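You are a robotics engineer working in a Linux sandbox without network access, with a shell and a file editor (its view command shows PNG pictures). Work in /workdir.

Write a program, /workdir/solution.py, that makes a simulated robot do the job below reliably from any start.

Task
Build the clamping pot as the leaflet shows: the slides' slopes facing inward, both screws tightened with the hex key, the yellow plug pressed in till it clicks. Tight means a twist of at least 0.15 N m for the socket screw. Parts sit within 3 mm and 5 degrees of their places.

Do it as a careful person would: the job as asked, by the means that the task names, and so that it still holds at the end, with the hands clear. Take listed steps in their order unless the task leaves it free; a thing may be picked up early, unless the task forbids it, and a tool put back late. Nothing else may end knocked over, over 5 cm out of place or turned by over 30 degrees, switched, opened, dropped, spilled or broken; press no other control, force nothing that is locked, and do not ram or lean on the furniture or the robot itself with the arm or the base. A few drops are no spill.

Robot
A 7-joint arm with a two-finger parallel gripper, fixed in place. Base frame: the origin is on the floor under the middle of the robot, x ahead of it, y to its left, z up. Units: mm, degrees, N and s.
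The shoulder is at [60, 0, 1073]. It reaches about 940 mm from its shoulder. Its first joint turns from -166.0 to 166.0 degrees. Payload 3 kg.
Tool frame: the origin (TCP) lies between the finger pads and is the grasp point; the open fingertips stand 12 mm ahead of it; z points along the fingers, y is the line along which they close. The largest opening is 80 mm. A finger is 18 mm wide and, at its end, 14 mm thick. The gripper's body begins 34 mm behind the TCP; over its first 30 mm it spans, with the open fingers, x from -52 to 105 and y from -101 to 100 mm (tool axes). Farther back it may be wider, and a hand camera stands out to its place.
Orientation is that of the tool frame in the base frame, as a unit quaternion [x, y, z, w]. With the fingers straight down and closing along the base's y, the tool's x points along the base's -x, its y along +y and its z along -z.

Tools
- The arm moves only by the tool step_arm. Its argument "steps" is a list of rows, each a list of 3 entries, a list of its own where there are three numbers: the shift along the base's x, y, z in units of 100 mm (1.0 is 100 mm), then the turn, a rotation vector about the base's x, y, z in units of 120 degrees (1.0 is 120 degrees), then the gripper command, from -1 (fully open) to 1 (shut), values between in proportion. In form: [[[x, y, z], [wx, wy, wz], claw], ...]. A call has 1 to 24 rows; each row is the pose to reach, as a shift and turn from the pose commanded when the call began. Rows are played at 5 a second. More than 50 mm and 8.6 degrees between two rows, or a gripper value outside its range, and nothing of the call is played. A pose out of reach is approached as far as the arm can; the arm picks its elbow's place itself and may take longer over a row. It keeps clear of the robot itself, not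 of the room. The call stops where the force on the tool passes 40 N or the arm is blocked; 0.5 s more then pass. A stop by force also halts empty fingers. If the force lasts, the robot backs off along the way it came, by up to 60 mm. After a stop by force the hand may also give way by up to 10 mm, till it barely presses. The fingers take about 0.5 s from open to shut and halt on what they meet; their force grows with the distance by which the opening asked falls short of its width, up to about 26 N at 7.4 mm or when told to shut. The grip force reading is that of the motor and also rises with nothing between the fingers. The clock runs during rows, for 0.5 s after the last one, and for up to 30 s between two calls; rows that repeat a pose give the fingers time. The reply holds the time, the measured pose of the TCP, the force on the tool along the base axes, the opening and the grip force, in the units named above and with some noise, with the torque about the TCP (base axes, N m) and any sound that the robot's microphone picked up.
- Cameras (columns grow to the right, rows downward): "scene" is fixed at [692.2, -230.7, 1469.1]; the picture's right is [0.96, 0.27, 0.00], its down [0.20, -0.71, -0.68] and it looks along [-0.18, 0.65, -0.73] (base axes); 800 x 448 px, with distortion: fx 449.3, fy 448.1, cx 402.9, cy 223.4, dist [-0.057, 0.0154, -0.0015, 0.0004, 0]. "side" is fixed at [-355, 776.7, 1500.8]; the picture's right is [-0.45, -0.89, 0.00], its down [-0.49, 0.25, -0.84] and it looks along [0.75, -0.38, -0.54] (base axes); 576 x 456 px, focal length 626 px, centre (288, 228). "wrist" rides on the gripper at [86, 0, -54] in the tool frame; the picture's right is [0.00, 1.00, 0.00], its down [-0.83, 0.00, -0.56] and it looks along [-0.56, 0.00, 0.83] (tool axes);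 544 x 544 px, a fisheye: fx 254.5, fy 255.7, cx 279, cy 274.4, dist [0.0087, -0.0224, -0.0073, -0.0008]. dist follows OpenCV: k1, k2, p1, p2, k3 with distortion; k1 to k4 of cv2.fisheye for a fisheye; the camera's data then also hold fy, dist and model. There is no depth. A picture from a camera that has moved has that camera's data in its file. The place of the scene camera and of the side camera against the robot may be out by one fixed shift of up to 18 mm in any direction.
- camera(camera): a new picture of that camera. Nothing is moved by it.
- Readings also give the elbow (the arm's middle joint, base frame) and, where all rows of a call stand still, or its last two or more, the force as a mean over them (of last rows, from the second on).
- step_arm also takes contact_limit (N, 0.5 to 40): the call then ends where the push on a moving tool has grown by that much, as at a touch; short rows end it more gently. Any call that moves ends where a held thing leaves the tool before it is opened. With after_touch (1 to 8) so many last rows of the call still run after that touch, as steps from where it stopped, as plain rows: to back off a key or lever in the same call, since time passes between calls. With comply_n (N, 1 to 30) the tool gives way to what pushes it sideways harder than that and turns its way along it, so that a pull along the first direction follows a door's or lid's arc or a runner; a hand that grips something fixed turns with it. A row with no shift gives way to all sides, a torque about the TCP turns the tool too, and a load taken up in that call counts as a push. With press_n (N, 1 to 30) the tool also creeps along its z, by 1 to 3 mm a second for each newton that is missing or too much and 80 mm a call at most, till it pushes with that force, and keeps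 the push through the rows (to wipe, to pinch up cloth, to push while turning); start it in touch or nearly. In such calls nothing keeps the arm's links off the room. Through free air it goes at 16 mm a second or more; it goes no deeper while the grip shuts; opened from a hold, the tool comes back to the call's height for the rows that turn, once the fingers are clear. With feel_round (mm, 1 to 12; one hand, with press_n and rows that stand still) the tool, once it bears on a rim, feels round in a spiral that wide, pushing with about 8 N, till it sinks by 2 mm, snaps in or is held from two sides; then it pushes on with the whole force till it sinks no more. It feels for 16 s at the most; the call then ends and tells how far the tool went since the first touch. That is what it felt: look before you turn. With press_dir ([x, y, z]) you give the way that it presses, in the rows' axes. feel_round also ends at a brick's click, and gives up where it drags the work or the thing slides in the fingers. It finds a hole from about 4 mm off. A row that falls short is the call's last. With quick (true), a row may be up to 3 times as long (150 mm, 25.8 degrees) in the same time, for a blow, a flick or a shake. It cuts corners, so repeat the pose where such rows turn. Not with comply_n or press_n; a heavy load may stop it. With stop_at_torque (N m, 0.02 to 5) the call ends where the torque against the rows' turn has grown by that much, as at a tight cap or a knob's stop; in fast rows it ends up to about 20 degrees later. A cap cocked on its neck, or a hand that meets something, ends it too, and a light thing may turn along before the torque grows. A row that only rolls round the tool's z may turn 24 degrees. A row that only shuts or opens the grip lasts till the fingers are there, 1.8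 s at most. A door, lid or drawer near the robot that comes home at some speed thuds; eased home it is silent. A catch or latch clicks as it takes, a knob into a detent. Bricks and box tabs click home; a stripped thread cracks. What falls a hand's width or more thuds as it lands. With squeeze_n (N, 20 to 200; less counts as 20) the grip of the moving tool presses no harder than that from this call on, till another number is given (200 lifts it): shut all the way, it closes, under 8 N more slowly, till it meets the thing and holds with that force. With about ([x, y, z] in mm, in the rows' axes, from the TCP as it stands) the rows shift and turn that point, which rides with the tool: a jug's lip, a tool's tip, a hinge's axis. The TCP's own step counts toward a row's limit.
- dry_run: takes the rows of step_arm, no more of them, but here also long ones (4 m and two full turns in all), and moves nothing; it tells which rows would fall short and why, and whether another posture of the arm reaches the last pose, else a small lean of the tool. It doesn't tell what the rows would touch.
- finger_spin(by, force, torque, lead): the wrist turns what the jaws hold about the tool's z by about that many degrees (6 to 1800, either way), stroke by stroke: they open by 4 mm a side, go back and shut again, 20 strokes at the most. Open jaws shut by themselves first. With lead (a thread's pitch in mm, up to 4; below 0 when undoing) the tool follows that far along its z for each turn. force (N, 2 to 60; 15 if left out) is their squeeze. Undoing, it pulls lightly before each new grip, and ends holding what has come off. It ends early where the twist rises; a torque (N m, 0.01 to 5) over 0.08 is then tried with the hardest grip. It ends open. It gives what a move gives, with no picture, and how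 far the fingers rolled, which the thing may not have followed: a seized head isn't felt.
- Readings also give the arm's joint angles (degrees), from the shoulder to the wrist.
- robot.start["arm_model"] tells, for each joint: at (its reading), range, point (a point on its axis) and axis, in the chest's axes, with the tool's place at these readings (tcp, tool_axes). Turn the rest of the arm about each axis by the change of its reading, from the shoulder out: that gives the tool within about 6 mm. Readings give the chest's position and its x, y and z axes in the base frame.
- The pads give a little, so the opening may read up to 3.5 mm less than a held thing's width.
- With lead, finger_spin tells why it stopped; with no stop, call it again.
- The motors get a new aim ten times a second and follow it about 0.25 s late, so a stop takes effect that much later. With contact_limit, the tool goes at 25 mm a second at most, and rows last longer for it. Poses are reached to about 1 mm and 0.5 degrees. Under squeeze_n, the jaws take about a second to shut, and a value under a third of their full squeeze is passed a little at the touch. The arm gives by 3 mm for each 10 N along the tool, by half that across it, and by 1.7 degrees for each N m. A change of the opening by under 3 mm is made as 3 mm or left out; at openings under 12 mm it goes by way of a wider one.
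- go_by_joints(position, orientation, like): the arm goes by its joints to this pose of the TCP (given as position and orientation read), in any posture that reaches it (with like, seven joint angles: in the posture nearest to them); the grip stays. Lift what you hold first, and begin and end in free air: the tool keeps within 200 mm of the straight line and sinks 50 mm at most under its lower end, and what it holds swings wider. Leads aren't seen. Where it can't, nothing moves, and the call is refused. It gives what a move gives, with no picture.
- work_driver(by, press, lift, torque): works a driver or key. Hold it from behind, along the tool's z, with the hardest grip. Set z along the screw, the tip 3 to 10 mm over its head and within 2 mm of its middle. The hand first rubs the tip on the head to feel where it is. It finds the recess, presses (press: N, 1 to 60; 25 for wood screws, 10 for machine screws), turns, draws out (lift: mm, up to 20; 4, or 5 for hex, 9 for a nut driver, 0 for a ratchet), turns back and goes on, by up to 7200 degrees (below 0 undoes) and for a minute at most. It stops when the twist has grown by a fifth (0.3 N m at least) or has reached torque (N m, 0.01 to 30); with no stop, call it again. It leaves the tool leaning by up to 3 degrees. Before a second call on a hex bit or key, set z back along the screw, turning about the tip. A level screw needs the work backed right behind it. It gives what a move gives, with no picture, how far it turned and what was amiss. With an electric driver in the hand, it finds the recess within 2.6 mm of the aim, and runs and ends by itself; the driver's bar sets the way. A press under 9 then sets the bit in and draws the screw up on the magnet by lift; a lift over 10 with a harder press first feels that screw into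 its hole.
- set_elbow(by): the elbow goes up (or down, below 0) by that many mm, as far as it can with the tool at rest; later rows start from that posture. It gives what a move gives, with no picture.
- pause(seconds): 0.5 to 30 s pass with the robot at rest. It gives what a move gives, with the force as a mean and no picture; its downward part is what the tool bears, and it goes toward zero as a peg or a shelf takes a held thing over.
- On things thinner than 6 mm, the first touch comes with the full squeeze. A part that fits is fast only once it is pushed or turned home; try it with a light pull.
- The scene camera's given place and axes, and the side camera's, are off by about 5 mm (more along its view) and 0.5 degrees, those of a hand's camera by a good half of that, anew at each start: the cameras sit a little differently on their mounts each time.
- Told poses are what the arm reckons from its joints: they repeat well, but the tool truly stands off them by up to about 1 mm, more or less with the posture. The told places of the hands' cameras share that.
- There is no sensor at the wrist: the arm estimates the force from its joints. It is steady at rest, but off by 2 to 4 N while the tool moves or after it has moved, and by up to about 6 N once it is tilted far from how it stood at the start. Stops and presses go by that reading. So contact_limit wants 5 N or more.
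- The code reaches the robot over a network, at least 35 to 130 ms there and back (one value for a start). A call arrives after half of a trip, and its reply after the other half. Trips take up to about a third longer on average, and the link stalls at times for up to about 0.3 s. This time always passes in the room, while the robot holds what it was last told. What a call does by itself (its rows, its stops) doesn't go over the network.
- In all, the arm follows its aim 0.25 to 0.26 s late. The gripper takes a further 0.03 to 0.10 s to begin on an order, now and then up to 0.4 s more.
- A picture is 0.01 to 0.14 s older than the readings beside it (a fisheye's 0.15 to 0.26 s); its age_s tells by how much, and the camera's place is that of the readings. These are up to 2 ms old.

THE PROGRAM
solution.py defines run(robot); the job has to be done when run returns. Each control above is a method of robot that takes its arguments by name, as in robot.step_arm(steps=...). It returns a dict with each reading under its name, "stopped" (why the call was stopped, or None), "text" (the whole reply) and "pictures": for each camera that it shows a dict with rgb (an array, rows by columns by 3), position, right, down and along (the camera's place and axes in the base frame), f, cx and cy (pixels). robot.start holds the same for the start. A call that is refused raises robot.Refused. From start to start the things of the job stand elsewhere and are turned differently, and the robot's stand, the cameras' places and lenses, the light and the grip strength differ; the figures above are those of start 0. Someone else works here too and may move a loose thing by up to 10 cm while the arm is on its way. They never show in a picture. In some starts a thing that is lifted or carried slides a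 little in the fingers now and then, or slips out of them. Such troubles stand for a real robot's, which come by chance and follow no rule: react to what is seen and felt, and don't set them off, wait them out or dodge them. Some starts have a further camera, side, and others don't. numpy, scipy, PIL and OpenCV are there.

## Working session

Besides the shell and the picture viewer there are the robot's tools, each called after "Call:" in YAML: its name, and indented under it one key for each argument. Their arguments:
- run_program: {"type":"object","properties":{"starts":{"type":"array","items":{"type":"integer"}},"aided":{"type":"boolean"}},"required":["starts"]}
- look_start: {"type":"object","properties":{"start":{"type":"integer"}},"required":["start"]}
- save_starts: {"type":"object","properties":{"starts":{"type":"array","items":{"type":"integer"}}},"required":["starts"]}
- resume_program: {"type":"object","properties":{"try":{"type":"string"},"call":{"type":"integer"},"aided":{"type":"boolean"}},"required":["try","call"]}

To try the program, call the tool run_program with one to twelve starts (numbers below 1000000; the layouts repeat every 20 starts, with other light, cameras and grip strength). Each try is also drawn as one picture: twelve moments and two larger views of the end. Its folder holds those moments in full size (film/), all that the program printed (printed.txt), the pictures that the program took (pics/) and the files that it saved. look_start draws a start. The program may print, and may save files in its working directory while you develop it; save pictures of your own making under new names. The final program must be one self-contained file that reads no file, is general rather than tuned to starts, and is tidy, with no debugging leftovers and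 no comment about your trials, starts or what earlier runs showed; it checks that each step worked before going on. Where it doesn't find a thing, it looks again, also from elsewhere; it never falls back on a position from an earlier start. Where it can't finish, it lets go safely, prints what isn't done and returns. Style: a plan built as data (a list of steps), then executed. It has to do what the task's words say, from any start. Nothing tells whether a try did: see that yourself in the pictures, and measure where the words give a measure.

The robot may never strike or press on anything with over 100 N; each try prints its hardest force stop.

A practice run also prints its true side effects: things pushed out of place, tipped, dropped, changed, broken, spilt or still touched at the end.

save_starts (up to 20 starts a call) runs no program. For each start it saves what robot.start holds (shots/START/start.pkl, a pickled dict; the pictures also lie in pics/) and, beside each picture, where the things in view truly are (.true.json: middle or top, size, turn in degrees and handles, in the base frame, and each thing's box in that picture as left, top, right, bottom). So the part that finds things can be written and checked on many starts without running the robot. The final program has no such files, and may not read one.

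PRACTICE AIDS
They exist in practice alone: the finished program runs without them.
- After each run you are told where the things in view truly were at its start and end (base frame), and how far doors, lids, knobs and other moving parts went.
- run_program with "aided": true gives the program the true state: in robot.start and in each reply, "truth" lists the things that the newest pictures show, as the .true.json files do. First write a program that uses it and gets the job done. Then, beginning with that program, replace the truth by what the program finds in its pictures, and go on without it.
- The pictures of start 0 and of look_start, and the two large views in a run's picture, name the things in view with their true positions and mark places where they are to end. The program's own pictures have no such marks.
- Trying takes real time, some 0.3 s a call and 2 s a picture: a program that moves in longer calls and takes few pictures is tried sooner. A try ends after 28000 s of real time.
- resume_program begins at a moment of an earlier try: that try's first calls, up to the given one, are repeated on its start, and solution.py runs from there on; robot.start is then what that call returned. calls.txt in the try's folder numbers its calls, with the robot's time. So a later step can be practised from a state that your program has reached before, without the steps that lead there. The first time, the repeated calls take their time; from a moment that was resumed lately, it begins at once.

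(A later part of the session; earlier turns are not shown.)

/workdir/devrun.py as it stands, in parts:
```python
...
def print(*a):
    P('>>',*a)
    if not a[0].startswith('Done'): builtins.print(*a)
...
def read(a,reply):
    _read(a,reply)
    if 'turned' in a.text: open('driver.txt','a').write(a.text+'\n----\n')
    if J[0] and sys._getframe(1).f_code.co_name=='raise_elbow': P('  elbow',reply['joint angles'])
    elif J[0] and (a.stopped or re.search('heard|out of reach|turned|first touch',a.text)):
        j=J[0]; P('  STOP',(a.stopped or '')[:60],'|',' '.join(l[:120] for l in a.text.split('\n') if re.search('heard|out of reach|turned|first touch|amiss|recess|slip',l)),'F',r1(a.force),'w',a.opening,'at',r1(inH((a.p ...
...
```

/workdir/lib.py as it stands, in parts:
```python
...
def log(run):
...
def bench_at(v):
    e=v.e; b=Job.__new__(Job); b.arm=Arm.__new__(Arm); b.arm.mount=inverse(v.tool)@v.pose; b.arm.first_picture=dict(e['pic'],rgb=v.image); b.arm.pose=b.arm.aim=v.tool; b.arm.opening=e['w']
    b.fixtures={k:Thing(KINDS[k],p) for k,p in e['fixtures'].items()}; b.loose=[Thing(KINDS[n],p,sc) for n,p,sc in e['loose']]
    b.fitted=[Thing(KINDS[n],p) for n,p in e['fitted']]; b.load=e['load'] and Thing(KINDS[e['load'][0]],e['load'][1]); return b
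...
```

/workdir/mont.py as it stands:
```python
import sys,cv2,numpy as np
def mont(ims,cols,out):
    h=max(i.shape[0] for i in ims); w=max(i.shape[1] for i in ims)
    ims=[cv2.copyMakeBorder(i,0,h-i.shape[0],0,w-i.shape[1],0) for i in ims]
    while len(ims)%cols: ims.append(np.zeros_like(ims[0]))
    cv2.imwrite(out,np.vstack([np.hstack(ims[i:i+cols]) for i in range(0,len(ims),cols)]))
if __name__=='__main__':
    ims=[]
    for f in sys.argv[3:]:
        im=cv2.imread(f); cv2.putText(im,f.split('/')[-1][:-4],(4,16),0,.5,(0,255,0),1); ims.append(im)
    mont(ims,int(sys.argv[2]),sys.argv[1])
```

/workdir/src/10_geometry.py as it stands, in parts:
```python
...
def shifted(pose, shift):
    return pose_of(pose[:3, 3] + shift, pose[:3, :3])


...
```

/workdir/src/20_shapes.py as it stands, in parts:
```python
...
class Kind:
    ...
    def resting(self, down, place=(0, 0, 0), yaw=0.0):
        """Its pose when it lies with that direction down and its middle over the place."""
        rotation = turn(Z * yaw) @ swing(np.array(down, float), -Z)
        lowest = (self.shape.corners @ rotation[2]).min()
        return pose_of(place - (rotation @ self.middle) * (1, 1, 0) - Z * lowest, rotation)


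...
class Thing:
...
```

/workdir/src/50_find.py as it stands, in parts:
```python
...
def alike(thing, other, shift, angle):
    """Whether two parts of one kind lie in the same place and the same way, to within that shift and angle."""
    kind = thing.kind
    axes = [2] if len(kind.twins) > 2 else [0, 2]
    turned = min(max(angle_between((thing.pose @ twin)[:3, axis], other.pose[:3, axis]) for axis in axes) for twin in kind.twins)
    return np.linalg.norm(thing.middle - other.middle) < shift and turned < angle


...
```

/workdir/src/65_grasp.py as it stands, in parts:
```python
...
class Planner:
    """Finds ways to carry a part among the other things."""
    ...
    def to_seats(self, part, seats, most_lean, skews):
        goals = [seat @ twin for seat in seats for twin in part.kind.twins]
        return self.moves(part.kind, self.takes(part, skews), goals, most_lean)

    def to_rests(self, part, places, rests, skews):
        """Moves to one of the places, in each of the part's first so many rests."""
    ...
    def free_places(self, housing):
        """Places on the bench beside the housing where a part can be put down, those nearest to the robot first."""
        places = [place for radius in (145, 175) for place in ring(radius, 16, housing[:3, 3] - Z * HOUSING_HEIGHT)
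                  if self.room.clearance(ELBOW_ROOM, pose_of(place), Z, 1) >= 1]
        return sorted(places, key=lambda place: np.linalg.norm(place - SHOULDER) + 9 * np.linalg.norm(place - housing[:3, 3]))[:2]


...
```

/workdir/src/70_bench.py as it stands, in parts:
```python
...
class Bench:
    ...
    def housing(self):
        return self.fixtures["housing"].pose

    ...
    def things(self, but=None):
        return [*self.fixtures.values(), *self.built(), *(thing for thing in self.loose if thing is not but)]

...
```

Call:
run_program:
  starts: [66,67,68,69,70,71,72,73,74,75]
  aided: true

```text
start 66: the program ran to its end; ended at 1542 s after 607 calls; force stops 0; side effects: none; picture: runs/021_start66/film.png
truly, at the start (base frame, mm): pot housing middle [496.0, 366.0, 762.0], turned -48.0 degrees; bronze slide middle [289.0, 497.0, 760.0], turned -90.0 degrees; die spring middle [362.0, 439.0, 760.0], turned 52.0 degrees; bronze slide middle [316.0, 473.0, 760.0], turned 66.0 degrees; die spring middle [392.0, 479.0, 760.0], turned 52.0 degrees; bronze slide middle [373.0, 568.0, 760.0], turned 129.0 degrees; die spring middle [423.0, 518.0, 760.0], turned 52.0 degrees; bronze slide middle [432.0, 597.0, 760.0], turned -47.0 degrees; die spring middle [453.0, 558.0, 760.0], turned 52.0 degrees; centre bush middle [596.0, 214.0, 779.0], turned -45.0 degrees; pot cover middle [692.0, 246.0, 780.0], turned -45.0 degrees; dowel pin middle [625.0, 310.0, 755.0], turned 35.0 degrees; dowel pin middle [570.0, 247.0, 755.0], turned 28.0 degrees; socket screw middle [559.0, 187.0, 763.0], turned -45.0 degrees; socket screw middle [727.0, 141.0, 745.0], turned 14.0 degrees; chip plug middle [600.0, 83.0, 766.0], turned -45.0 degrees
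truly, at the end (base frame, mm): pot housing middle [496.0, 366.0, 762.0], turned -48.0 degrees; bronze slide middle [513.0, 347.0, 785.0], turned -48.0 degrees; die spring middle [528.0, 331.0, 785.0], turned 41.0 degrees; bronze slide middle [515.0, 383.0, 785.0], turned 42.0 degrees; die spring middle [532.0, 398.0, 785.0], turned -48.0 degrees; bronze slide middle [479.0, 385.0, 785.0], turned 132.0 degrees; die spring middle [461.0, 334.0, 785.0], turned -48.0 degrees; bronze slide middle [477.0, 348.0, 785.0], turned -138.0 degrees; die spring middle [465.0, 402.0, 785.0], turned -138.0 degrees; centre bush middle [496.0, 365.0, 787.0], turned 42.0 degrees; pot cover middle [496.0, 365.0, 800.0], turned -48.0 degrees; dowel pin middle [450.0, 368.0, 787.0], turned 79.0 degrees; dowel pin middle [542.0, 363.0, 787.0], turned -104.0 degrees; socket screw middle [499.0, 412.0, 794.0], turned -81.0 degrees; socket screw middle [494.0, 320.0, 794.0], turned -174.0 degrees; chip plug middle [496.0, 365.0, 818.0], turned 137.0 degrees
Mishap: no slide could be taken.

start 67: the program ran to its end; ended at 1662 s after 773 calls; force stops 0; side effects: none; picture: runs/021_start67/film.png
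truly, at the start (base frame, mm): pot housing middle [481.0, 526.0, 762.0], turned 70.0 degrees; bronze slide middle [222.0, 622.0, 748.0], turned 143.0 degrees; die spring middle [306.0, 597.0, 760.0], turned 44.0 degrees; bronze slide middle [318.0, 674.0, 760.0], turned -134.0 degrees; die spring middle [342.0, 632.0, 760.0], turned 44.0 degrees; bronze slide middle [276.0, 654.0, 760.0], turned -42.0 degrees; die spring middle [377.0, 667.0, 760.0], turned 44.0 degrees; bronze slide middle [281.0, 744.0, 748.0], turned -113.0 degrees; die spring middle [413.0, 702.0, 760.0], turned 44.0 degrees; centre bush middle [561.0, 391.0, 779.0], turned -45.0 degrees; pot cover middle [656.0, 423.0, 780.0], turned -45.0 degrees; dowel pin middle [457.0, 313.0, 755.0], turned -173.0 degrees; dowel pin middle [529.0, 240.0, 755.0], turned 83.0 degrees; socket screw middle [523.0, 363.0, 763.0], turned -45.0 degrees; socket screw middle [644.0, 274.0, 745.0], turned 63.0 degrees; chip plug middle [564.0, 260.0, 766.0], turned -45.0 degrees
truly, at the end (base frame, mm): pot housing middle [481.0, 526.0, 762.0], turned 70.0 degrees; bronze slide middle [457.0, 535.0, 785.0], turned 159.0 degrees; die spring middle [306.0, 597.0, 760.0], turned 45.0 degrees; bronze slide middle [472.0, 501.0, 785.0], turned -110.0 degrees; die spring middle [342.0, 632.0, 760.0], turned 45.0 degrees; bronze slide middle [506.0, 517.0, 785.0], turned -20.0 degrees; die spring middle [377.0, 667.0, 760.0], turned 45.0 degrees; bronze slide middle [401.0, 405.0, 748.0], turned 179.0 degrees; die spring middle [413.0, 702.0, 760.0], turned 45.0 degrees; centre bush middle [481.0, 526.0, 787.0], turned -90.0 degrees; pot cover middle [656.0, 423.0, 780.0], turned -45.0 degrees; dowel pin middle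 [457.0, 313.0, 755.0], turned -173.0 degrees; dowel pin middle [529.0, 240.0, 755.0], turned 83.0 degrees; socket screw middle [523.0, 363.0, 763.0], turned -45.0 degrees; socket screw middle [644.0, 274.0, 745.0], turned 63.0 degrees; chip plug middle [564.0, 260.0, 766.0], turned -45.0 degrees
Mishap: the bush slipped out.
Mishap: the slide slipped out.
Stopped: it did not work after many tries. Not done: put the slides into the channels, slopes inward; put the springs behind the slides; put the pins into the green holes; put the cover on the pins; put the screws into their holes; tighten both screws with the hex key; put the plug into the cover; press the plug in till it clicks.

start 68: the program ran to its end; ended at 1621 s after 642 calls; force stops 0; side effects: none; picture: runs/021_start68/film.png
truly, at the start (base frame, mm): pot housing middle [543.0, 525.0, 762.0], turned 74.0 degrees; bronze slide middle [334.0, 627.0, 760.0], turned -41.0 degrees; die spring middle [378.0, 589.0, 760.0], turned 49.0 degrees; bronze slide middle [367.0, 664.0, 760.0], turned -41.0 degrees; die spring middle [411.0, 626.0, 760.0], turned 49.0 degrees; bronze slide middle [400.0, 694.0, 760.0], turned 126.0 degrees; die spring middle [443.0, 664.0, 760.0], turned 49.0 degrees; bronze slide middle [325.0, 699.0, 748.0], turned -92.0 degrees; die spring middle [476.0, 702.0, 760.0], turned 49.0 degrees; centre bush middle [632.0, 391.0, 779.0], turned -45.0 degrees; pot cover middle [727.0, 423.0, 780.0], turned -45.0 degrees; dowel pin middle [563.0, 332.0, 761.0], turned -45.0 degrees; dowel pin middle [644.0, 212.0, 755.0], turned -166.0 degrees; socket screw middle [565.0, 275.0, 745.0], turned -173.0 degrees; socket screw middle [622.0, 335.0, 763.0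], turned -45.0 degrees; chip plug middle [635.0, 260.0, 766.0], turned -45.0 degrees
truly, at the end (base frame, mm): pot housing middle [543.0, 525.0, 762.0], turned 74.0 degrees; bronze slide middle [568.0, 518.0, 785.0], turned -16.0 degrees; die spring middle [530.0, 479.0, 785.0], turned -16.0 degrees; bronze slide middle [536.0, 500.0, 785.0], turned -106.0 degrees; die spring middle [588.0, 512.0, 785.0], turned 74.0 degrees; bronze slide middle [550.0, 550.0, 785.0], turned 73.0 degrees; die spring middle [497.0, 539.0, 785.0], turned 74.0 degrees; bronze slide middle [518.0, 532.0, 785.0], turned 164.0 degrees; die spring middle [555.0, 571.0, 785.0], turned -16.0 degrees; centre bush middle [543.0, 525.0, 787.0], turned 51.0 degrees; pot cover middle [543.0, 525.0, 800.0], turned 74.0 degrees; dowel pin middle [520.0, 565.0, 787.0], turned 39.0 degrees; dowel pin middle [565.0, 485.0, 787.0], turned -163.0 degrees; socket screw middle [502.0, 503.0, 794.0], turned 105.0 degrees; socket screw middle [583.0, 548.0, 794.0], turned -94.0 degrees; chip plug middle [543.0, 525.0, 819.0], turned -121.0 degrees
Mishap: the key has swung in the fingers.
Mishap: the key has swung in the fingers.

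start 69: the program ran to its end; ended at 1471 s after 593 calls; force stops 0; side effects: none; picture: runs/021_start69/film.png
truly, at the start (base frame, mm): pot housing middle [426.0, 405.0, 762.0], turned -52.0 degrees; bronze slide middle [206.0, 554.0, 760.0], turned 139.0 degrees; die spring middle [271.0, 494.0, 760.0], turned 45.0 degrees; bronze slide middle [264.0, 571.0, 760.0], turned -44.0 degrees; die spring middle [306.0, 530.0, 760.0], turned 45.0 degrees; bronze slide middle [308.0, 624.0, 760.0], turned 128.0 degrees; die spring middle [341.0, 566.0, 760.0], turned 45.0 degrees; bronze slide middle [392.0, 566.0, 760.0], turned 97.0 degrees; die spring middle [376.0, 602.0, 760.0], turned 45.0 degrees; centre bush middle [525.0, 285.0, 779.0], turned -45.0 degrees; pot cover middle [621.0, 317.0, 780.0], turned -45.0 degrees; dowel pin middle [451.0, 267.0, 755.0], turned 15.0 degrees; dowel pin middle [641.0, 416.0, 755.0], turned 40.0 degrees; socket screw middle [488.0, 257.0, 763.0], turned -45.0 degrees; socket screw middle [595.0, 150.0, 745.0], turned 175.0 degrees; chip plug middle [529.0, 154.0, 766.0], turned -45.0 degrees
truly, at the end (base frame, mm): pot housing middle [426.0, 405.0, 762.0], turned -52.0 degrees; bronze slide middle [441.0, 385.0, 785.0], turned -53.0 degrees; die spring middle [464.0, 434.0, 785.0], turned -53.0 degrees; bronze slide middle [405.0, 389.0, 785.0], turned -142.0 degrees; die spring middle [388.0, 377.0, 785.0], turned -52.0 degrees; bronze slide middle [447.0, 422.0, 785.0], turned 37.0 degrees; die spring middle [397.0, 443.0, 785.0], turned 37.0 degrees; bronze slide middle [410.0, 426.0, 785.0], turned 127.0 degrees; die spring middle [454.0, 368.0, 785.0], turned 37.0 degrees; centre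 bush middle [426.0, 406.0, 787.0], turned 37.0 degrees; pot cover middle [426.0, 406.0, 800.0], turned -52.0 degrees; dowel pin middle [380.0, 412.0, 787.0], turned -37.0 degrees; dowel pin middle [471.0, 400.0, 787.0], turned -19.0 degrees; socket screw middle [432.0, 451.0, 794.0], turned -68.0 degrees; socket screw middle [420.0, 360.0, 794.0], turned -162.0 degrees; chip plug middle [426.0, 405.0, 819.0], turned 154.0 degrees
Mishap: the slide slipped out.
Mishap: the fingers did not close on the plug.

start 70: the program ran to its end; ended at 1938 s after 987 calls; force stops 1, the hardest at 49 N; side effects: none; picture: runs/021_start70/film.png
truly, at the start (base frame, mm): pot housing middle [581.0, 437.0, 762.0], turned -47.0 degrees; bronze slide middle [368.0, 559.0, 760.0], turned 80.0 degrees; die spring middle [416.0, 489.0, 760.0], turned 44.0 degrees; bronze slide middle [410.0, 547.0, 760.0], turned 134.0 degrees; die spring middle [451.0, 525.0, 760.0], turned 44.0 degrees; bronze slide middle [446.0, 647.0, 760.0], turned 171.0 degrees; die spring middle [486.0, 560.0, 760.0], turned 44.0 degrees; bronze slide middle [386.0, 619.0, 751.0], turned 174.0 degrees; die spring middle [522.0, 595.0, 760.0], turned 44.0 degrees; centre bush middle [665.0, 275.0, 779.0], turned -33.0 degrees; pot cover middle [752.0, 326.0, 780.0], turned -33.0 degrees; dowel pin middle [610.0, 203.0, 761.0], turned -33.0 degrees; dowel pin middle [643.0, 181.0, 761.0], turned -33.0 degrees; socket screw middle [552.0, 216.0, 745.0], turned -83.0 degrees; socket screw middle [835.0, 228.0, 745.0], turned -49.0 degrees; chip plug middle [695.0, 147.0, 766.0], turned -33.0 degrees
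truly, at the end (base frame, mm): pot housing middle [581.0, 437.0, 762.0], turned -48.0 degrees; bronze slide middle [598.0, 418.0, 785.0], turned -47.0 degrees; die spring middle [545.0, 405.0, 785.0], turned 132.0 degrees; bronze slide middle [563.0, 457.0, 785.0], turned 133.0 degrees; die spring middle [612.0, 402.0, 785.0], turned 42.0 degrees; bronze slide middle [599.0, 454.0, 785.0], turned 43.0 degrees; die spring middle [549.0, 472.0, 785.0], turned -137.0 degrees; bronze slide middle [561.0, 419.0, 785.0], turned -137.0 degrees; die spring middle [616.0, 468.0, 786.0], turned 133.0 degrees; centre bush middle [580.0, 437.0, 787.0], turned 43.0 degrees; pot cover middle [580.0, 438.0, 800.0], turned -47.0 degrees; dowel pin middle [626.0, 435.0, 788.0], turned -128.0 degrees; dowel pin middle [535.0, 439.0, 788.0], turned -91.0 degrees; socket screw middle [508.0, 277.0, 745.0], turned -73.0 degrees; socket screw middle [583.0, 483.0, 800.0], turned 148.0 degrees; chip plug middle [589.0, 168.0, 766.0], turned -54.0 degrees
Mishap: stopped in row 7: the force on the tool passed its limit at 49 N (the readings are from after the stop); the commanded pose is now the measured one.
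Mishap: no screw could be taken.
Mishap: no screw could be taken.
Mishap: no screw could be taken.
Mishap: no screw could be taken.
Mishap: the camera lost sight of the screw.
Mishap: the fingers met something beside the screw.
Mishap: the fingers did not close on the screw.
Mishap: the camera lost sight of the screw.
Mishap: the fingers did not close on the screw.
Stopped: a part is missing or out of reach. Not done: find the parts; put the screws into their holes; tighten both screws with the hex key; put the plug into the cover; press the plug in till it clicks.

start 71: the program ran to its end; ended at 2516 s after 1162 calls; force stops 1, the hardest at 40 N; side effects: none; picture: runs/021_start71/film.png
truly, at the start (base frame, mm): pot housing middle [430.0, 433.0, 762.0], turned -45.0 degrees; bronze slide middle [233.0, 530.0, 760.0], turned -45.0 degrees; die spring middle [274.0, 489.0, 760.0], turned 45.0 degrees; bronze slide middle [216.0, 588.0, 748.0], turned -131.0 degrees; die spring middle [310.0, 525.0, 760.0], turned 45.0 degrees; bronze slide middle [304.0, 601.0, 760.0], turned -45.0 degrees; die spring middle [345.0, 560.0, 760.0], turned 45.0 degrees; bronze slide middle [180.0, 516.0, 748.0], turned 102.0 degrees; die spring middle [380.0, 595.0, 760.0], turned 45.0 degrees; centre bush middle [520.0, 301.0, 779.0], turned -48.0 degrees; pot cover middle [617.0, 328.0, 780.0], turned -48.0 degrees; dowel pin middle [449.0, 245.0, 761.0], turned -48.0 degrees; dowel pin middle [426.0, 209.0, 755.0], turned -13.0 degrees; socket screw middle [482.0, 275.0, 763.0], turned -48.0 degrees; socket screw middle [508.0, 245.0, 763.0], turned -48.0 degrees; chip plug middle [517.0, 170.0, 766.0], turned -48.0 degrees
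truly, at the end (base frame, mm): pot housing middle [430.0, 433.0, 762.0], turned -45.0 degrees; bronze slide middle [448.0, 415.0, 785.0], turned -45.0 degrees; die spring middle [464.0, 400.0, 785.0], turned 44.0 degrees; bronze slide middle [412.0, 452.0, 785.0], turned 135.0 degrees; die spring middle [396.0, 400.0, 785.0], turned -45.0 degrees; bronze slide middle [412.0, 415.0, 785.0], turned -135.0 degrees; die spring middle [396.0, 467.0, 785.0], turned 45.0 degrees; bronze slide middle [449.0, 452.0, 785.0], turned 45.0 degrees; die spring middle [464.0, 467.0, 785.0], turned -47.0 degrees; centre bush middle [430.0, 433.0, 787.0], turned -39.0 degrees; pot cover middle [430.0, 433.0, 800.0], turned -45.0 degrees; dowel pin middle [476.0, 433.0, 787.0], turned -142.0 degrees; dowel pin middle [384.0, 433.0, 787.0], turned -54.0 degrees; socket screw middle [430.0, 479.0, 794.0], turned -158.0 degrees; socket screw middle [430.0, 387.0, 794.0], turned -65.0 degrees; chip plug middle [430.0, 433.0, 819.0], turned 23.0 degrees
Mishap: the slide is not in its seat.
Mishap: the slide slipped out.
Mishap: the camera lost sight of the pin.
Mishap: the fingers did not close on the plug.

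start 72: the program ran to its end; ended at 1760 s after 695 calls; force stops 1, the hardest at 43 N; side effects: none; picture: runs/021_start72/film.png
truly, at the start (base frame, mm): pot housing middle [529.0, 391.0, 762.0], turned -40.0 degrees; bronze slide middle [325.0, 532.0, 760.0], turned 150.0 degrees; die spring middle [382.0, 460.0, 760.0], turned 47.0 degrees; bronze slide middle [384.0, 558.0, 760.0], turned 53.0 degrees; die spring middle [416.0, 497.0, 760.0], turned 47.0 degrees; bronze slide middle [423.0, 599.0, 760.0], turned 131.0 degrees; die spring middle [450.0, 533.0, 760.0], turned 47.0 degrees; bronze slide middle [500.0, 627.0, 746.0], turned 50.0 degrees; die spring middle [484.0, 570.0, 760.0], turned 47.0 degrees; centre bush middle [631.0, 249.0, 779.0], turned -45.0 degrees; pot cover middle [727.0, 281.0, 780.0], turned -45.0 degrees; dowel pin middle [516.0, 199.0, 755.0], turned -73.0 degrees; dowel pin middle [656.0, 84.0, 755.0], turned -167.0 degrees; socket screw middle [588.0, 266.0, 745.0], turned 168.0 degrees; socket screw middle [622.0, 194.0, 763.0], turned -45.0 degrees; chip plug middle [635.0, 119.0, 766.0], turned -45.0 degrees
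truly, at the end (base frame, mm): pot housing middle [529.0, 391.0, 762.0], turned -40.0 degrees; bronze slide middle [549.0, 375.0, 785.0], turned -40.0 degrees; die spring middle [492.0, 422.0, 785.0], turned -130.0 degrees; bronze slide middle [509.0, 408.0, 785.0], turned 140.0 degrees; die spring middle [565.0, 361.0, 785.0], turned 50.0 degrees; bronze slide middle [545.0, 411.0, 785.0], turned 50.0 degrees; die spring middle [498.0, 354.0, 785.0], turned -40.0 degrees; bronze slide middle [512.0, 371.0, 785.0], turned -130.0 degrees; die spring middle [559.0, 427.0, 785.0], turned -40.0 degrees; centre bush middle [529.0, 391.0, 787.0], turned -40.0 degrees; pot cover middle [529.0, 391.0, 800.0], turned -40.0 degrees; dowel pin middle [483.0, 387.0, 787.0], turned -38.0 degrees; socket screw middle [524.0, 437.0, 794.0], turned -26.0 degrees; socket screw middle [533.0, 345.0, 794.0], turned -66.0 degrees; chip plug middle [529.0, 391.0, 818.0], turned -18.0 degrees; orange hex key middle [538.0, 174.0, 773.0], turned 105.0 degrees
Mishap: stopped in row 16: the held thing left the tool; the commanded pose is now the measured one.
Mishap: stopped in row 8: the force on the tool passed its limit at 43 N (the readings are from after the stop); the commanded pose is now the measured one.

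start 73: the program ran to its end; ended at 1587 s after 645 calls; force stops 1, the hardest at 51 N; side effects: none; picture: runs/021_start73/film.png
truly, at the start (base frame, mm): pot housing middle [384.0, 447.0, 762.0], turned 51.0 degrees; bronze slide middle [205.0, 565.0, 760.0], turned 161.0 degrees; die spring middle [238.0, 528.0, 760.0], turned 46.0 degrees; bronze slide middle [247.0, 606.0, 760.0], turned 9.0 degrees; die spring middle [272.0, 564.0, 760.0], turned 46.0 degrees; bronze slide middle [265.0, 640.0, 760.0], turned -44.0 degrees; die spring middle [307.0, 600.0, 760.0], turned 46.0 degrees; bronze slide middle [331.0, 714.0, 748.0], turned -76.0 degrees; die spring middle [342.0, 636.0, 760.0], turned 46.0 degrees; centre bush middle [490.0, 320.0, 779.0], turned -45.0 degrees; pot cover middle [586.0, 352.0, 780.0], turned -45.0 degrees; dowel pin middle [423.0, 317.0, 755.0], turned -55.0 degrees; dowel pin middle [450.0, 233.0, 761.0], turned -45.0 degrees; socket screw middle [453.0, 293.0, 763.0], turned -45.0 degrees; socket screw middle [636.0, 270.0, 745.0], turned -71.0 degrees; chip plug middle [494.0, 189.0, 766.0], turned -45.0 degrees
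truly, at the end (base frame, mm): pot housing middle [383.0, 448.0, 762.0], turned 50.0 degrees; bronze slide middle [363.0, 465.0, 785.0], turned 140.0 degrees; die spring middle [420.0, 418.0, 785.0], turned -130.0 degrees; bronze slide middle [400.0, 468.0, 785.0], turned 50.0 degrees; die spring middle [346.0, 478.0, 785.0], turned 50.0 degrees; bronze slide middle [367.0, 428.0, 785.0], turned -129.0 degrees; die spring middle [353.0, 411.0, 785.0], turned -39.0 degrees; bronze slide middle [403.0, 431.0, 785.0], turned -40.0 degrees; die spring middle [413.0, 485.0, 785.0], turned -40.0 degrees; centre bush middle [383.0, 448.0, 787.0], turned -20.0 degrees; pot cover middle [384.0, 448.0, 800.0], turned 50.0 degrees; dowel pin middle [379.0, 493.0, 787.0], turned -74.0 degrees; dowel pin middle [388.0, 402.0, 787.0], turned 71.0 degrees; socket screw middle [429.0, 452.0, 794.0], turned 152.0 degrees; socket screw middle [337.0, 443.0, 794.0], turned 99.0 degrees; chip plug middle [384.0, 448.0, 818.0], turned 6.0 degrees
Mishap: stopped in row 8: the force on the tool passed its limit at 51 N (the readings are from after the stop); the commanded pose is now the measured one.

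start 74: the program ran to its end; ended at 1984 s after 761 calls; force stops 1, the hardest at 40 N; side effects: t key on the floor; picture: runs/021_start74/film.png
truly, at the start (base frame, mm): pot housing middle [575.0, 348.0, 762.0], turned 69.0 degrees; bronze slide middle [371.0, 460.0, 760.0], turned -47.0 degrees; die spring middle [410.0, 417.0, 760.0], turned 43.0 degrees; bronze slide middle [407.0, 494.0, 760.0], turned -47.0 degrees; die spring middle [447.0, 451.0, 760.0], turned 43.0 degrees; bronze slide middle [412.0, 565.0, 748.0], turned -134.0 degrees; die spring middle [483.0, 485.0, 760.0], turned 43.0 degrees; bronze slide middle [374.0, 541.0, 748.0], turned -136.0 degrees; die spring middle [520.0, 519.0, 760.0], turned 43.0 degrees; centre bush middle [663.0, 167.0, 779.0], turned -39.0 degrees; pot cover middle [755.0, 208.0, 780.0], turned -39.0 degrees; dowel pin middle [601.0, 101.0, 761.0], turned -39.0 degrees; dowel pin middle [632.0, 76.0, 761.0], turned -39.0 degrees; socket screw middle [629.0, 136.0, 763.0], turned -39.0 degrees; socket screw middle [660.0, 110.0, 763.0], turned -39.0 degrees; chip plug middle [680.0, 37.0, 766.0], turned -39.0 degrees
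truly, at the end (base frame, mm): pot housing middle [575.0, 348.0, 762.0], turned 69.0 degrees; bronze slide middle [566.0, 324.0, 785.0], turned -110.0 degrees; die spring middle [559.0, 303.0, 785.0], turned -20.0 degrees; bronze slide middle [551.0, 358.0, 785.0], turned 160.0 degrees; die spring middle [620.0, 331.0, 785.0], turned -111.0 degrees; bronze slide middle [585.0, 373.0, 785.0], turned 70.0 degrees; die spring middle [531.0, 365.0, 785.0], turned -110.0 degrees; bronze slide middle [600.0, 339.0, 785.0], turned -20.0 degrees; die spring middle [592.0, 393.0, 785.0], turned -21.0 degrees; centre bush middle [575.0, 348.0, 787.0], turned 28.0 degrees; pot cover middle [576.0, 348.0, 800.0], turned 69.0 degrees; dowel pin middle [557.0, 390.0, 787.0], turned 58.0 degrees; dowel pin middle [594.0, 306.0, 787.0], turned 58.0 degrees; socket screw middle [617.0, 367.0, 794.0], turned -120.0 degrees; socket screw middle [533.0, 329.0, 794.0], turned -109.0 degrees; chip plug middle [576.0, 348.0, 819.0], turned -67.0 degrees
Mishap: no bush could be taken.
Mishap: the cover did not go in.
Mishap: the cover did not go in.
Mishap: the key has swung in the fingers.

start 75: the program ran to its end; ended at 1754 s after 694 calls; force stops 0; side effects: none; picture: runs/021_start75/film.png
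truly, at the start (base frame, mm): pot housing middle [462.0, 526.0, 762.0], turned -57.0 degrees; bronze slide middle [293.0, 636.0, 760.0], turned -55.0 degrees; die spring middle [328.0, 614.0, 760.0], turned 54.0 degrees; bronze slide middle [293.0, 699.0, 760.0], turned 173.0 degrees; die spring middle [358.0, 655.0, 760.0], turned 54.0 degrees; bronze slide middle [340.0, 729.0, 760.0], turned -36.0 degrees; die spring middle [387.0, 695.0, 760.0], turned 54.0 degrees; bronze slide middle [369.0, 770.0, 760.0], turned -36.0 degrees; die spring middle [416.0, 736.0, 760.0], turned 54.0 degrees; centre bush middle [561.0, 391.0, 779.0], turned -45.0 degrees; pot cover middle [656.0, 423.0, 780.0], turned -45.0 degrees; dowel pin middle [451.0, 345.0, 755.0], turned 105.0 degrees; dowel pin middle [471.0, 300.0, 755.0], turned -172.0 degrees; socket screw middle [523.0, 363.0, 763.0], turned -45.0 degrees; socket screw middle [667.0, 291.0, 745.0], turned -3.0 degrees; chip plug middle [564.0, 260.0, 766.0], turned -45.0 degrees
truly, at the end (base frame, mm): pot housing middle [462.0, 526.0, 762.0], turned -57.0 degrees; bronze slide middle [441.0, 512.0, 785.0], turned -146.0 degrees; die spring middle [502.0, 552.0, 786.0], turned 124.0 degrees; bronze slide middle [448.0, 548.0, 785.0], turned 124.0 degrees; die spring middle [422.0, 499.0, 785.0], turned -58.0 degrees; bronze slide middle [484.0, 541.0, 785.0], turned 34.0 degrees; die spring middle [436.0, 566.0, 785.0], turned 34.0 degrees; bronze slide middle [476.0, 505.0, 785.0], turned -56.0 degrees; die spring middle [488.0, 487.0, 785.0], turned 33.0 degrees; centre bush middle [462.0, 526.0, 787.0], turned -33.0 degrees; pot cover middle [462.0, 526.0, 800.0], turned -57.0 degrees; dowel pin middle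 [417.0, 536.0, 787.0], turned 135.0 degrees; dowel pin middle [507.0, 517.0, 787.0], turned -50.0 degrees; socket screw middle [472.0, 571.0, 794.0], turned -153.0 degrees; socket screw middle [453.0, 481.0, 794.0], turned 163.0 degrees; chip plug middle [462.0, 526.0, 818.0], turned -161.0 degrees
Mishap: the bush slipped out.
Mishap: no pin could be taken.
```

```bash
cd /workdir; tail -qn1 runs/021_*/dev.txt; cut -c1-190 runs/021_start67/dev.txt | sed -n '1,60p'; echo ...; cut -c1-190 runs/021_start67/dev.txt | tail -22
```

```text
[1542 c607 #181] END cpu 135 wall 1965
[1662 c773 #203] END cpu 297 wall 1692
[1621 c642 #179] END cpu 111 wall 2018
[1471 c593 #176] END cpu 104 wall 1844
[1938 c987 #371] END cpu 327 wall 2140
[2516 c1162 #310] END cpu 280 wall 2717
[1760 c695 #208] END cpu 144 wall 2229
[1587 c645 #196] END cpu 113 wall 2081
[1984 c761 #232] END cpu 128 wall 2519
[1754 c694 #217] END cpu 129 wall 2293
[86 c45 #21] survey 6 cov0:77 key0:68 plu0:83 bus0:52 sli2:81 sli0:78 sli3:77 sli0:72 spr0:66 spr0:64 spr0:62 spr0:62 scr2:73 scr0:62 pin0:78 pin0:60
[86 c45 #21] >> Done: find the parts.
[111 c51 #24] confirm bush [561.0, 391.3, 779.0] 0 0.37 [-0.4, -0.2, 0.9] lean 0 [0.4, -0.1, -0.9]
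[111 c52 #24] move 0/0 -> 0/-0 w 30 42.0 cost 0.5  ways 1
[118 c55 #25]    take bush 0.37 [0.8, -0.4, -0.0] [0.0, -0.0, -0.0] False
[126 c58 #25] took w 29.2 29.2 [-0.0, 0.0, 0.1]
[129 c60 #25]   held bush true-believed(tool) [-0.5, 0.0, 0.9] tilt 0 180 w 29.2
[129 c60 #26]    see_pot 0.86 [-0.2, -0.3, 0.5, -0.0, -0.0, 0.1]
[130 c61 #26]   STOP stopped in row 3: the held thing left the tool; the commande |  F [-0.7, 1.7, 0.5] w 0.0 at [0.6, -0.5, 37.4]
[130 c61 #26] >> Mishap: the bush slipped out.
[132 c62 #26] >> Done: free the hand.
[144 c68 #28]   elbow [19.1, 36.3, 14.2, 93.7, -10.7, 51.2, -173.6]
[229 c106 #46]    examine: other pose 0.56>0.05 [-1.6, 4.2, -10.7] lean 178
[229 c106 #46] confirm bush [483.5, 522.1, 798.7] 0 0.56 [-2.5, 3.9, -10.7] lean 178 [-0.0, 0.0, -1.0]
[229 c106 #46] survey 6 cov0:80 key0:70 plu0:92 sli3:75 sli2:73 sli0:70 sli0:67 spr0:68 spr0:67 spr0:65 spr0:63 scr2:77 scr0:66 pin0:80 pin0:63 bus0:56
[229 c106 #46] >> Done: find the parts.
[237 c112 #49] confirm bush [481.0, 526.0, 788.0] 0 0.53 [0.1, -0.1, -0.1] lean 178 [-0.2, 0.1, -0.9]
[237 c113 #49] move -2/0 -> 0/-0 w 30 42.0 cost 0.6  ways 1
[248 c117 #50]    take bush 0.56 [0.1, -0.1, -0.0] [0.0, -0.0, 0.0] False
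[255 c120 #50] took w 29.2 29.2 [-0.1, 0.0, 0.1]
[258 c122 #50]   held bush true-believed(tool) [0.7, -0.0, 0.1] tilt 2 180 w 29.2
[258 c122 #51]    see_pot 0.84 [0.0, -0.0, 0.4, 0.0, 0.0, 0.0]
[263 c124 #51]   STOP stopped in row 11: the force on the tool changed by as much  |  F [1.2, 0.7, 1.0] w 29.2 at [-0.3, -0.2, 19.3]
[263 c124 #51] let go at [-0.3, -0.2, 19.3] F [1.2, 0.7, 1.0] w 29.2
[277 c133 #54]    fit_part bush 0.52 [-0.4, -0.4, 1.7] [-3.0, 1.0, -0.0] ('true', [0.0, 0.2, 0.6], 0)
[277 c133 #54] >> Done: put the bush into the bore.
[287 c139 #57] confirm slide [317.7, 673.5, 760.1] 0 0.63 [0.3, 0.3, -0.3] lean 1 [-0.0, 0.2, 0.2]
[287 c140 #57] move -1/-0 -> 0/-0 w 16 28.0 cost 1.1  ways 1
[294 c143 #58]    take slide 0.77 [0.7, 0.2, 0.0] [-0.0, -0.0, 0.0] False
[301 c146 #58] took w 15.3 15.3 [-0.1, 0.0, 0.3]
[305 c148 #58]   held slide true-believed(tool) [-0.5, -0.8, -0.8] tilt 1 0 w 15.0
[305 c148 #59]    see_pot 0.73 [-0.3, -0.3, 0.5, 0.0, -0.0, 0.1]
[311 c152 #59] let go at [27.1, 0.1, 2.0] F [-0.9, 0.9, 1.1] w 15.0
[324 c161 #62]    fit_part slide 0.72 [0.4, -0.7, 0.8] [-2.0, -0.0, -0.0] ('true', [0.7, 0.3, 0.5], 0)
[333 c167 #65] confirm slide [276.0, 654.1, 759.9] 0 0.68 [-0.4, -0.8, 0.2] lean 0 [0.4, 0.7, -0.1]
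[333 c168 #65] move 0/0 -> 0/0 w 16 28.0 cost 1.2  ways 1
[341 c171 #66]    take slide 0.82 [0.3, -0.2, 0.0] [0.0, 0.0, -1.0] False
[349 c174 #66] took w 15.0 15.0 [-0.2, 0.0, 0.1]
[352 c176 #66]   held slide true-believed(tool) [-0.0, 0.4, -0.3] tilt 0 0 w 15.0
[352 c176 #67]    see_pot 0.87 [0.5, -0.4, 0.3, 0.0, 0.1, -0.1]
[358 c180 #67] let go at [-0.3, 27.3, 1.4] F [-0.4, 1.3, 0.8] w 15.0
[371 c189 #70]    fit_part slide 0.77 [0.4, 0.9, 0.9] [0.0, 0.0, 0.0] ('true', [-0.1, 0.9, 0.6], 0)
[382 c195 #73] confirm slide [221.4, 621.7, 747.2] 2 0.81 [0.3, 0.2, -0.0] lean 90 [0.3, 0.0, 0.8]
[382 c196 #73] move -30/-0 -> 30/0 w 22 34.0 cost 4.0 stage ways 1
[390 c199 #74]    take slide 0.76 [-0.6, -0.1, 0.3] [1.0, -0.0, 1.0] False
[398 c202 #74] took w 21.1 21.1 [0.4, 0.0, 0.0]
[408 c206 #74] let go at [140.9, -34.5, -32.8] F [-0.6, 1.4, 0.0] w 21.1
[423 c214 #76]   elbow [76.5, 28.6, -23.8, 129.8, -8.9, 25.3, 103.3]
[426 c216 #77] confirm slide [400.3, 405.5, 747.4] 0 0.69 [-6.3, -0.2, 0.3] lean 1 [1.0, -0.3, 0.4]
[426 c217 #77] move -0/1 -> -0/-0 w 16 28.0 cost 1.3  ways 1
[433 c220 #78]    take slide 0.67 [0.7, -0.7, 0.0] [0.0, 0.0, 0.0] False
[441 c223 #78]   STOP stopped in row 4: the held thing left the tool; the commande |  F [-1.1, 1.3, -1.0] w 0.0 at [143.6, -39.2, 3.7]
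[441 c223 #78] >> Mishap: the slide slipped out.
[443 c224 #78] >> Done: free the hand.
[509 c260 #95] survey 6 cov0:80 key0:69 plu0:89 sli3:80 sli0:75 spr0:70 spr0:69 spr0:67 spr0:62 scr2:75 scr0:70 pin0:80 pin0:69
[509 c260 #95] >> Done: find the parts.
[539 c266 #98] confirm slide [396.2, 391.3, 747.4] 0 0.71 [-0.0, -0.2, -0.3] lean 0 [-0.1, -0.1, 0.9]
[539 c267 #98] move 0/0 -> -0/-0 w 16 28.0 cost 1.2  ways 1
[548 c271 #99]    take slide 0.74 [0.7, 0.3, 0.1] [-0.0, -0.0, -0.0] False
[556 c274 #99] took w 15.3 15.3 [0.2, 0.0, 0.1]
...
[1498 c702 #190] confirm slide [400.3, 405.5, 747.4] 3 0.77 [0.3, 0.4, -0.3] lean 90 [0.5, 0.1, 0.9]
[1498 c703 #190] move 0/-0 -> -0/0 w 22 34.0 cost 0.5 stage ways 1
[1513 c706 #191]    take slide 0.89 [-0.1, -0.2, 0.0] [-0.0, -0.0, 0.0] False
[1521 c709 #191] took w 21.4 21.4 [0.3, 0.0, 0.1]
[1527 c712 #191] let go at [140.1, -34.4, -35.8] F [0.0, -0.5, 0.6] w 21.4
[1541 c721 #194] confirm slide [400.3, 405.5, 747.4] 3 0.76 [0.8, 0.4, -0.4] lean 90 [-0.0, 0.1, 1.1]
[1541 c722 #194] move -0/-1 -> -0/0 w 22 34.0 cost 0.6 stage ways 1
[1556 c725 #195]    take slide 0.93 [-0.1, 0.1, 0.0] [-0.0, 0.0, 0.0] False
[1564 c728 #195] took w 21.4 21.1 [0.8, 0.0, 0.6]
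[1570 c731 #195] let go at [140.5, -34.6, -35.0] F [1.4, 1.5, 0.3] w 21.1
[1584 c740 #198] confirm slide [400.3, 405.5, 747.4] 3 0.80 [0.2, -0.0, -0.2] lean 90 [-0.5, 0.5, 0.8]
[1584 c741 #198] move 0/-0 -> -0/0 w 22 34.0 cost 0.5 stage ways 1
[1599 c744 #199]    take slide 0.93 [0.1, 0.0, 0.0] [-0.0, -0.0, 1.0] False
[1607 c747 #199] took w 21.4 21.4 [0.8, 0.0, 0.6]
[1613 c750 #199] let go at [140.0, -34.5, -35.1] F [1.8, 1.5, 1.4] w 21.4
[1626 c759 #202] confirm slide [400.3, 405.5, 747.4] 3 0.79 [0.5, 1.4, -0.4] lean 90 [0.2, 0.1, 1.0]
[1626 c760 #202] move -0/-1 -> -0/0 w 22 34.0 cost 0.6 stage ways 1
[1642 c763 #203]    take slide 0.94 [-0.1, -0.1, 0.0] [-0.0, 0.0, 0.0] False
[1650 c766 #203] took w 21.1 21.1 [0.2, 0.0, 0.9]
[1656 c769 #203] let go at [140.3, -34.4, -35.1] F [0.3, -0.5, -0.4] w 21.1
[1658 c771 #203] >> Stopped: it did not work after many tries. Not done: put the slides into the channels, slopes inward; put the springs behind the slides; put the pins into the green holes
[1662 c773 #203] END cpu 297 wall 1692
```

```bash
cd /workdir && cut -c1-170 runs/021_start67/dev.txt | sed -n '61,84p'; cat > /tmp/t3.py <<'E'
exec(open('/workdir/lib.py').read())
V=log('021_start67')
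b=bench_at(V[190]); part=b.loose[0]; K=part.kind; print(K.name,part.rest,part.pose)
pl=Planner(b.things(part)); places=pl.free_places(b.housing); print(places)
seats=[s for s in SLIDES_IN.seats if not any(alike(Thing(K,s),p,5,180) for p in b.fitted if p.kind is K)]
print(seats,[(p.kind.name,p.middle) for p in b.fitted])
goals=[shifted(b.housing@s,.7*Z) for s in seats]
for m in itertools.islice(pl.to_rests(part,places,4,SQUARE),400):
    a=Thing(K,m.settled); k=m.settled.tobytes()
    if k not in globals().setdefault('seen',set()):
        seen.add(k); print(a.rest,round(m.cost,1),end=' | ')
print()
for yaw in range(0,360,45):
    a=Thing(K,K.resting(-Z,places[0],yaw)); print(yaw,[next((round(m.cost,1) for m in pl.to_seats(a,goals,15,sk)),None) for sk in (SQUARE,ROLLED)])
E
python /tmp/t3.py
```

```text
[561 c276 #99]   held slide true-believed(tool) [-1.0, -0.1, -1.1] tilt 0 0 w 15.0
[561 c276 #100]    see_pot 0.87 [-0.5, 0.4, 0.4, 0.0, -0.1, -0.1]
[567 c280 #100] let go at [-0.3, -26.7, 0.8] F [-0.4, 2.7, 1.3] w 15.0
[581 c289 #103]    fit_part slide 0.74 [-0.1, 0.5, 0.2] [-1.0, 0.0, -1.0] ('true', [-0.3, 0.5, 0.7], 0)
[593 c295 #106] confirm slide [280.1, 744.2, 746.6] 3 0.84 [0.2, 0.1, 0.7] lean 90 [0.6, -0.3, 0.7]
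[593 c296 #106] move 0/0 -> -0/0 w 22 34.0 cost 1.1 stage ways 1
[602 c299 #107]    take slide 0.92 [0.6, -0.0, 0.1] [0.0, -0.0, 0.0] False
[610 c302 #107] took w 21.4 21.4 [-0.0, 0.0, -0.2]
[618 c305 #107] let go at [141.2, -35.1, -35.0] F [-1.3, 0.5, -0.7] w 21.4
[631 c313 #109]   elbow [74.5, 28.2, -22.0, 129.7, -11.0, 25.4, 105.0]
[634 c315 #110] confirm slide [400.3, 405.5, 747.4] 3 0.79 [0.8, -0.4, -0.3] lean 90 [-0.1, -0.1, 1.0]
[634 c316 #110] move 0/-0 -> -0/0 w 22 34.0 cost 0.5 stage ways 1
[648 c319 #111]    take slide 0.92 [-0.0, -0.4, 0.0] [-0.0, -0.0, 0.0] False
[656 c322 #111] took w 21.4 21.4 [-0.2, 0.0, -0.3]
[661 c325 #111] let go at [141.1, -34.0, -35.8] F [-2.7, 1.3, 0.1] w 21.4
[675 c334 #114] confirm slide [400.3, 405.5, 747.4] 3 0.75 [0.4, -0.7, -0.3] lean 89 [0.3, 0.2, 1.0]
[675 c335 #114] move -1/-0 -> -0/0 w 22 34.0 cost 0.5 stage ways 1
[690 c338 #115]    take slide 0.91 [-0.0, 0.0, 0.0] [-0.0, 0.0, 0.0] False
[698 c341 #115] took w 21.4 21.4 [0.7, 0.0, -0.4]
[703 c344 #115] let go at [140.4, -34.4, -35.6] F [1.0, 2.1, 0.4] w 21.4
[717 c353 #118] confirm slide [400.3, 405.5, 747.4] 3 0.81 [-0.4, -1.4, -0.3] lean 90 [0.2, -0.1, 0.9]
[717 c354 #118] move 0/-0 -> -0/0 w 22 34.0 cost 0.5 stage ways 1
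[732 c357 #119]    take slide 0.91 [0.1, -0.1, 0.0] [-0.0, -0.0, 1.0] False
[740 c360 #119] took w 21.4 21.4 [0.0, 0.0, 0.1]
slide 3 [[ -1.    -0.     0.   400.51]
 [  0.     0.     1.   405.9 ]
 [ -0.     1.    -0.   747.12]
 [  0.     0.     0.     1.  ]]
[array([400.25, 405.51, 739.38]), array([452.52, 383.86, 739.38])]
[array([[ -1. ,  -0. ,   0. , -25.9],
       [  0. ,  -1. ,   0. ,   0. ],
       [  0. ,   0. ,   1. ,   0.5],
       [  0. ,   0. ,   0. ,   1. ]])] [('bush', array([0. , 0. , 2.5])), ('slide', array([25.9,  0. ,  0.5])), ('slide', array([-0. , 25.9,  0.5])), ('slide', array([ -0. , -25.9,   0.5]))]
1 4.3 | 3 0.5 | 3 0.5 | 3 0.5 | 3 0.6 | 3 0.6 | 3 0.7 | 3 0.7 | 3 0.7 | 3 0.7 | 3 0.7 | 3 0.8 | 3 0.8 | 3 0.8 | 3 0.8 | 3 0.9 | 3 1.0 | 
0 [np.float64(1.1), np.float64(1.1)]
45 [np.float64(1.0), np.float64(1.0)]
90 [np.float64(1.0), np.float64(1.0)]
135 [np.float64(1.6), np.float64(1.6)]
180 [np.float64(1.2), np.float64(1.2)]
225 [np.float64(1.6), np.float64(1.6)]
270 [None, None]
315 [np.float64(2.1), np.float64(2.1)]
```

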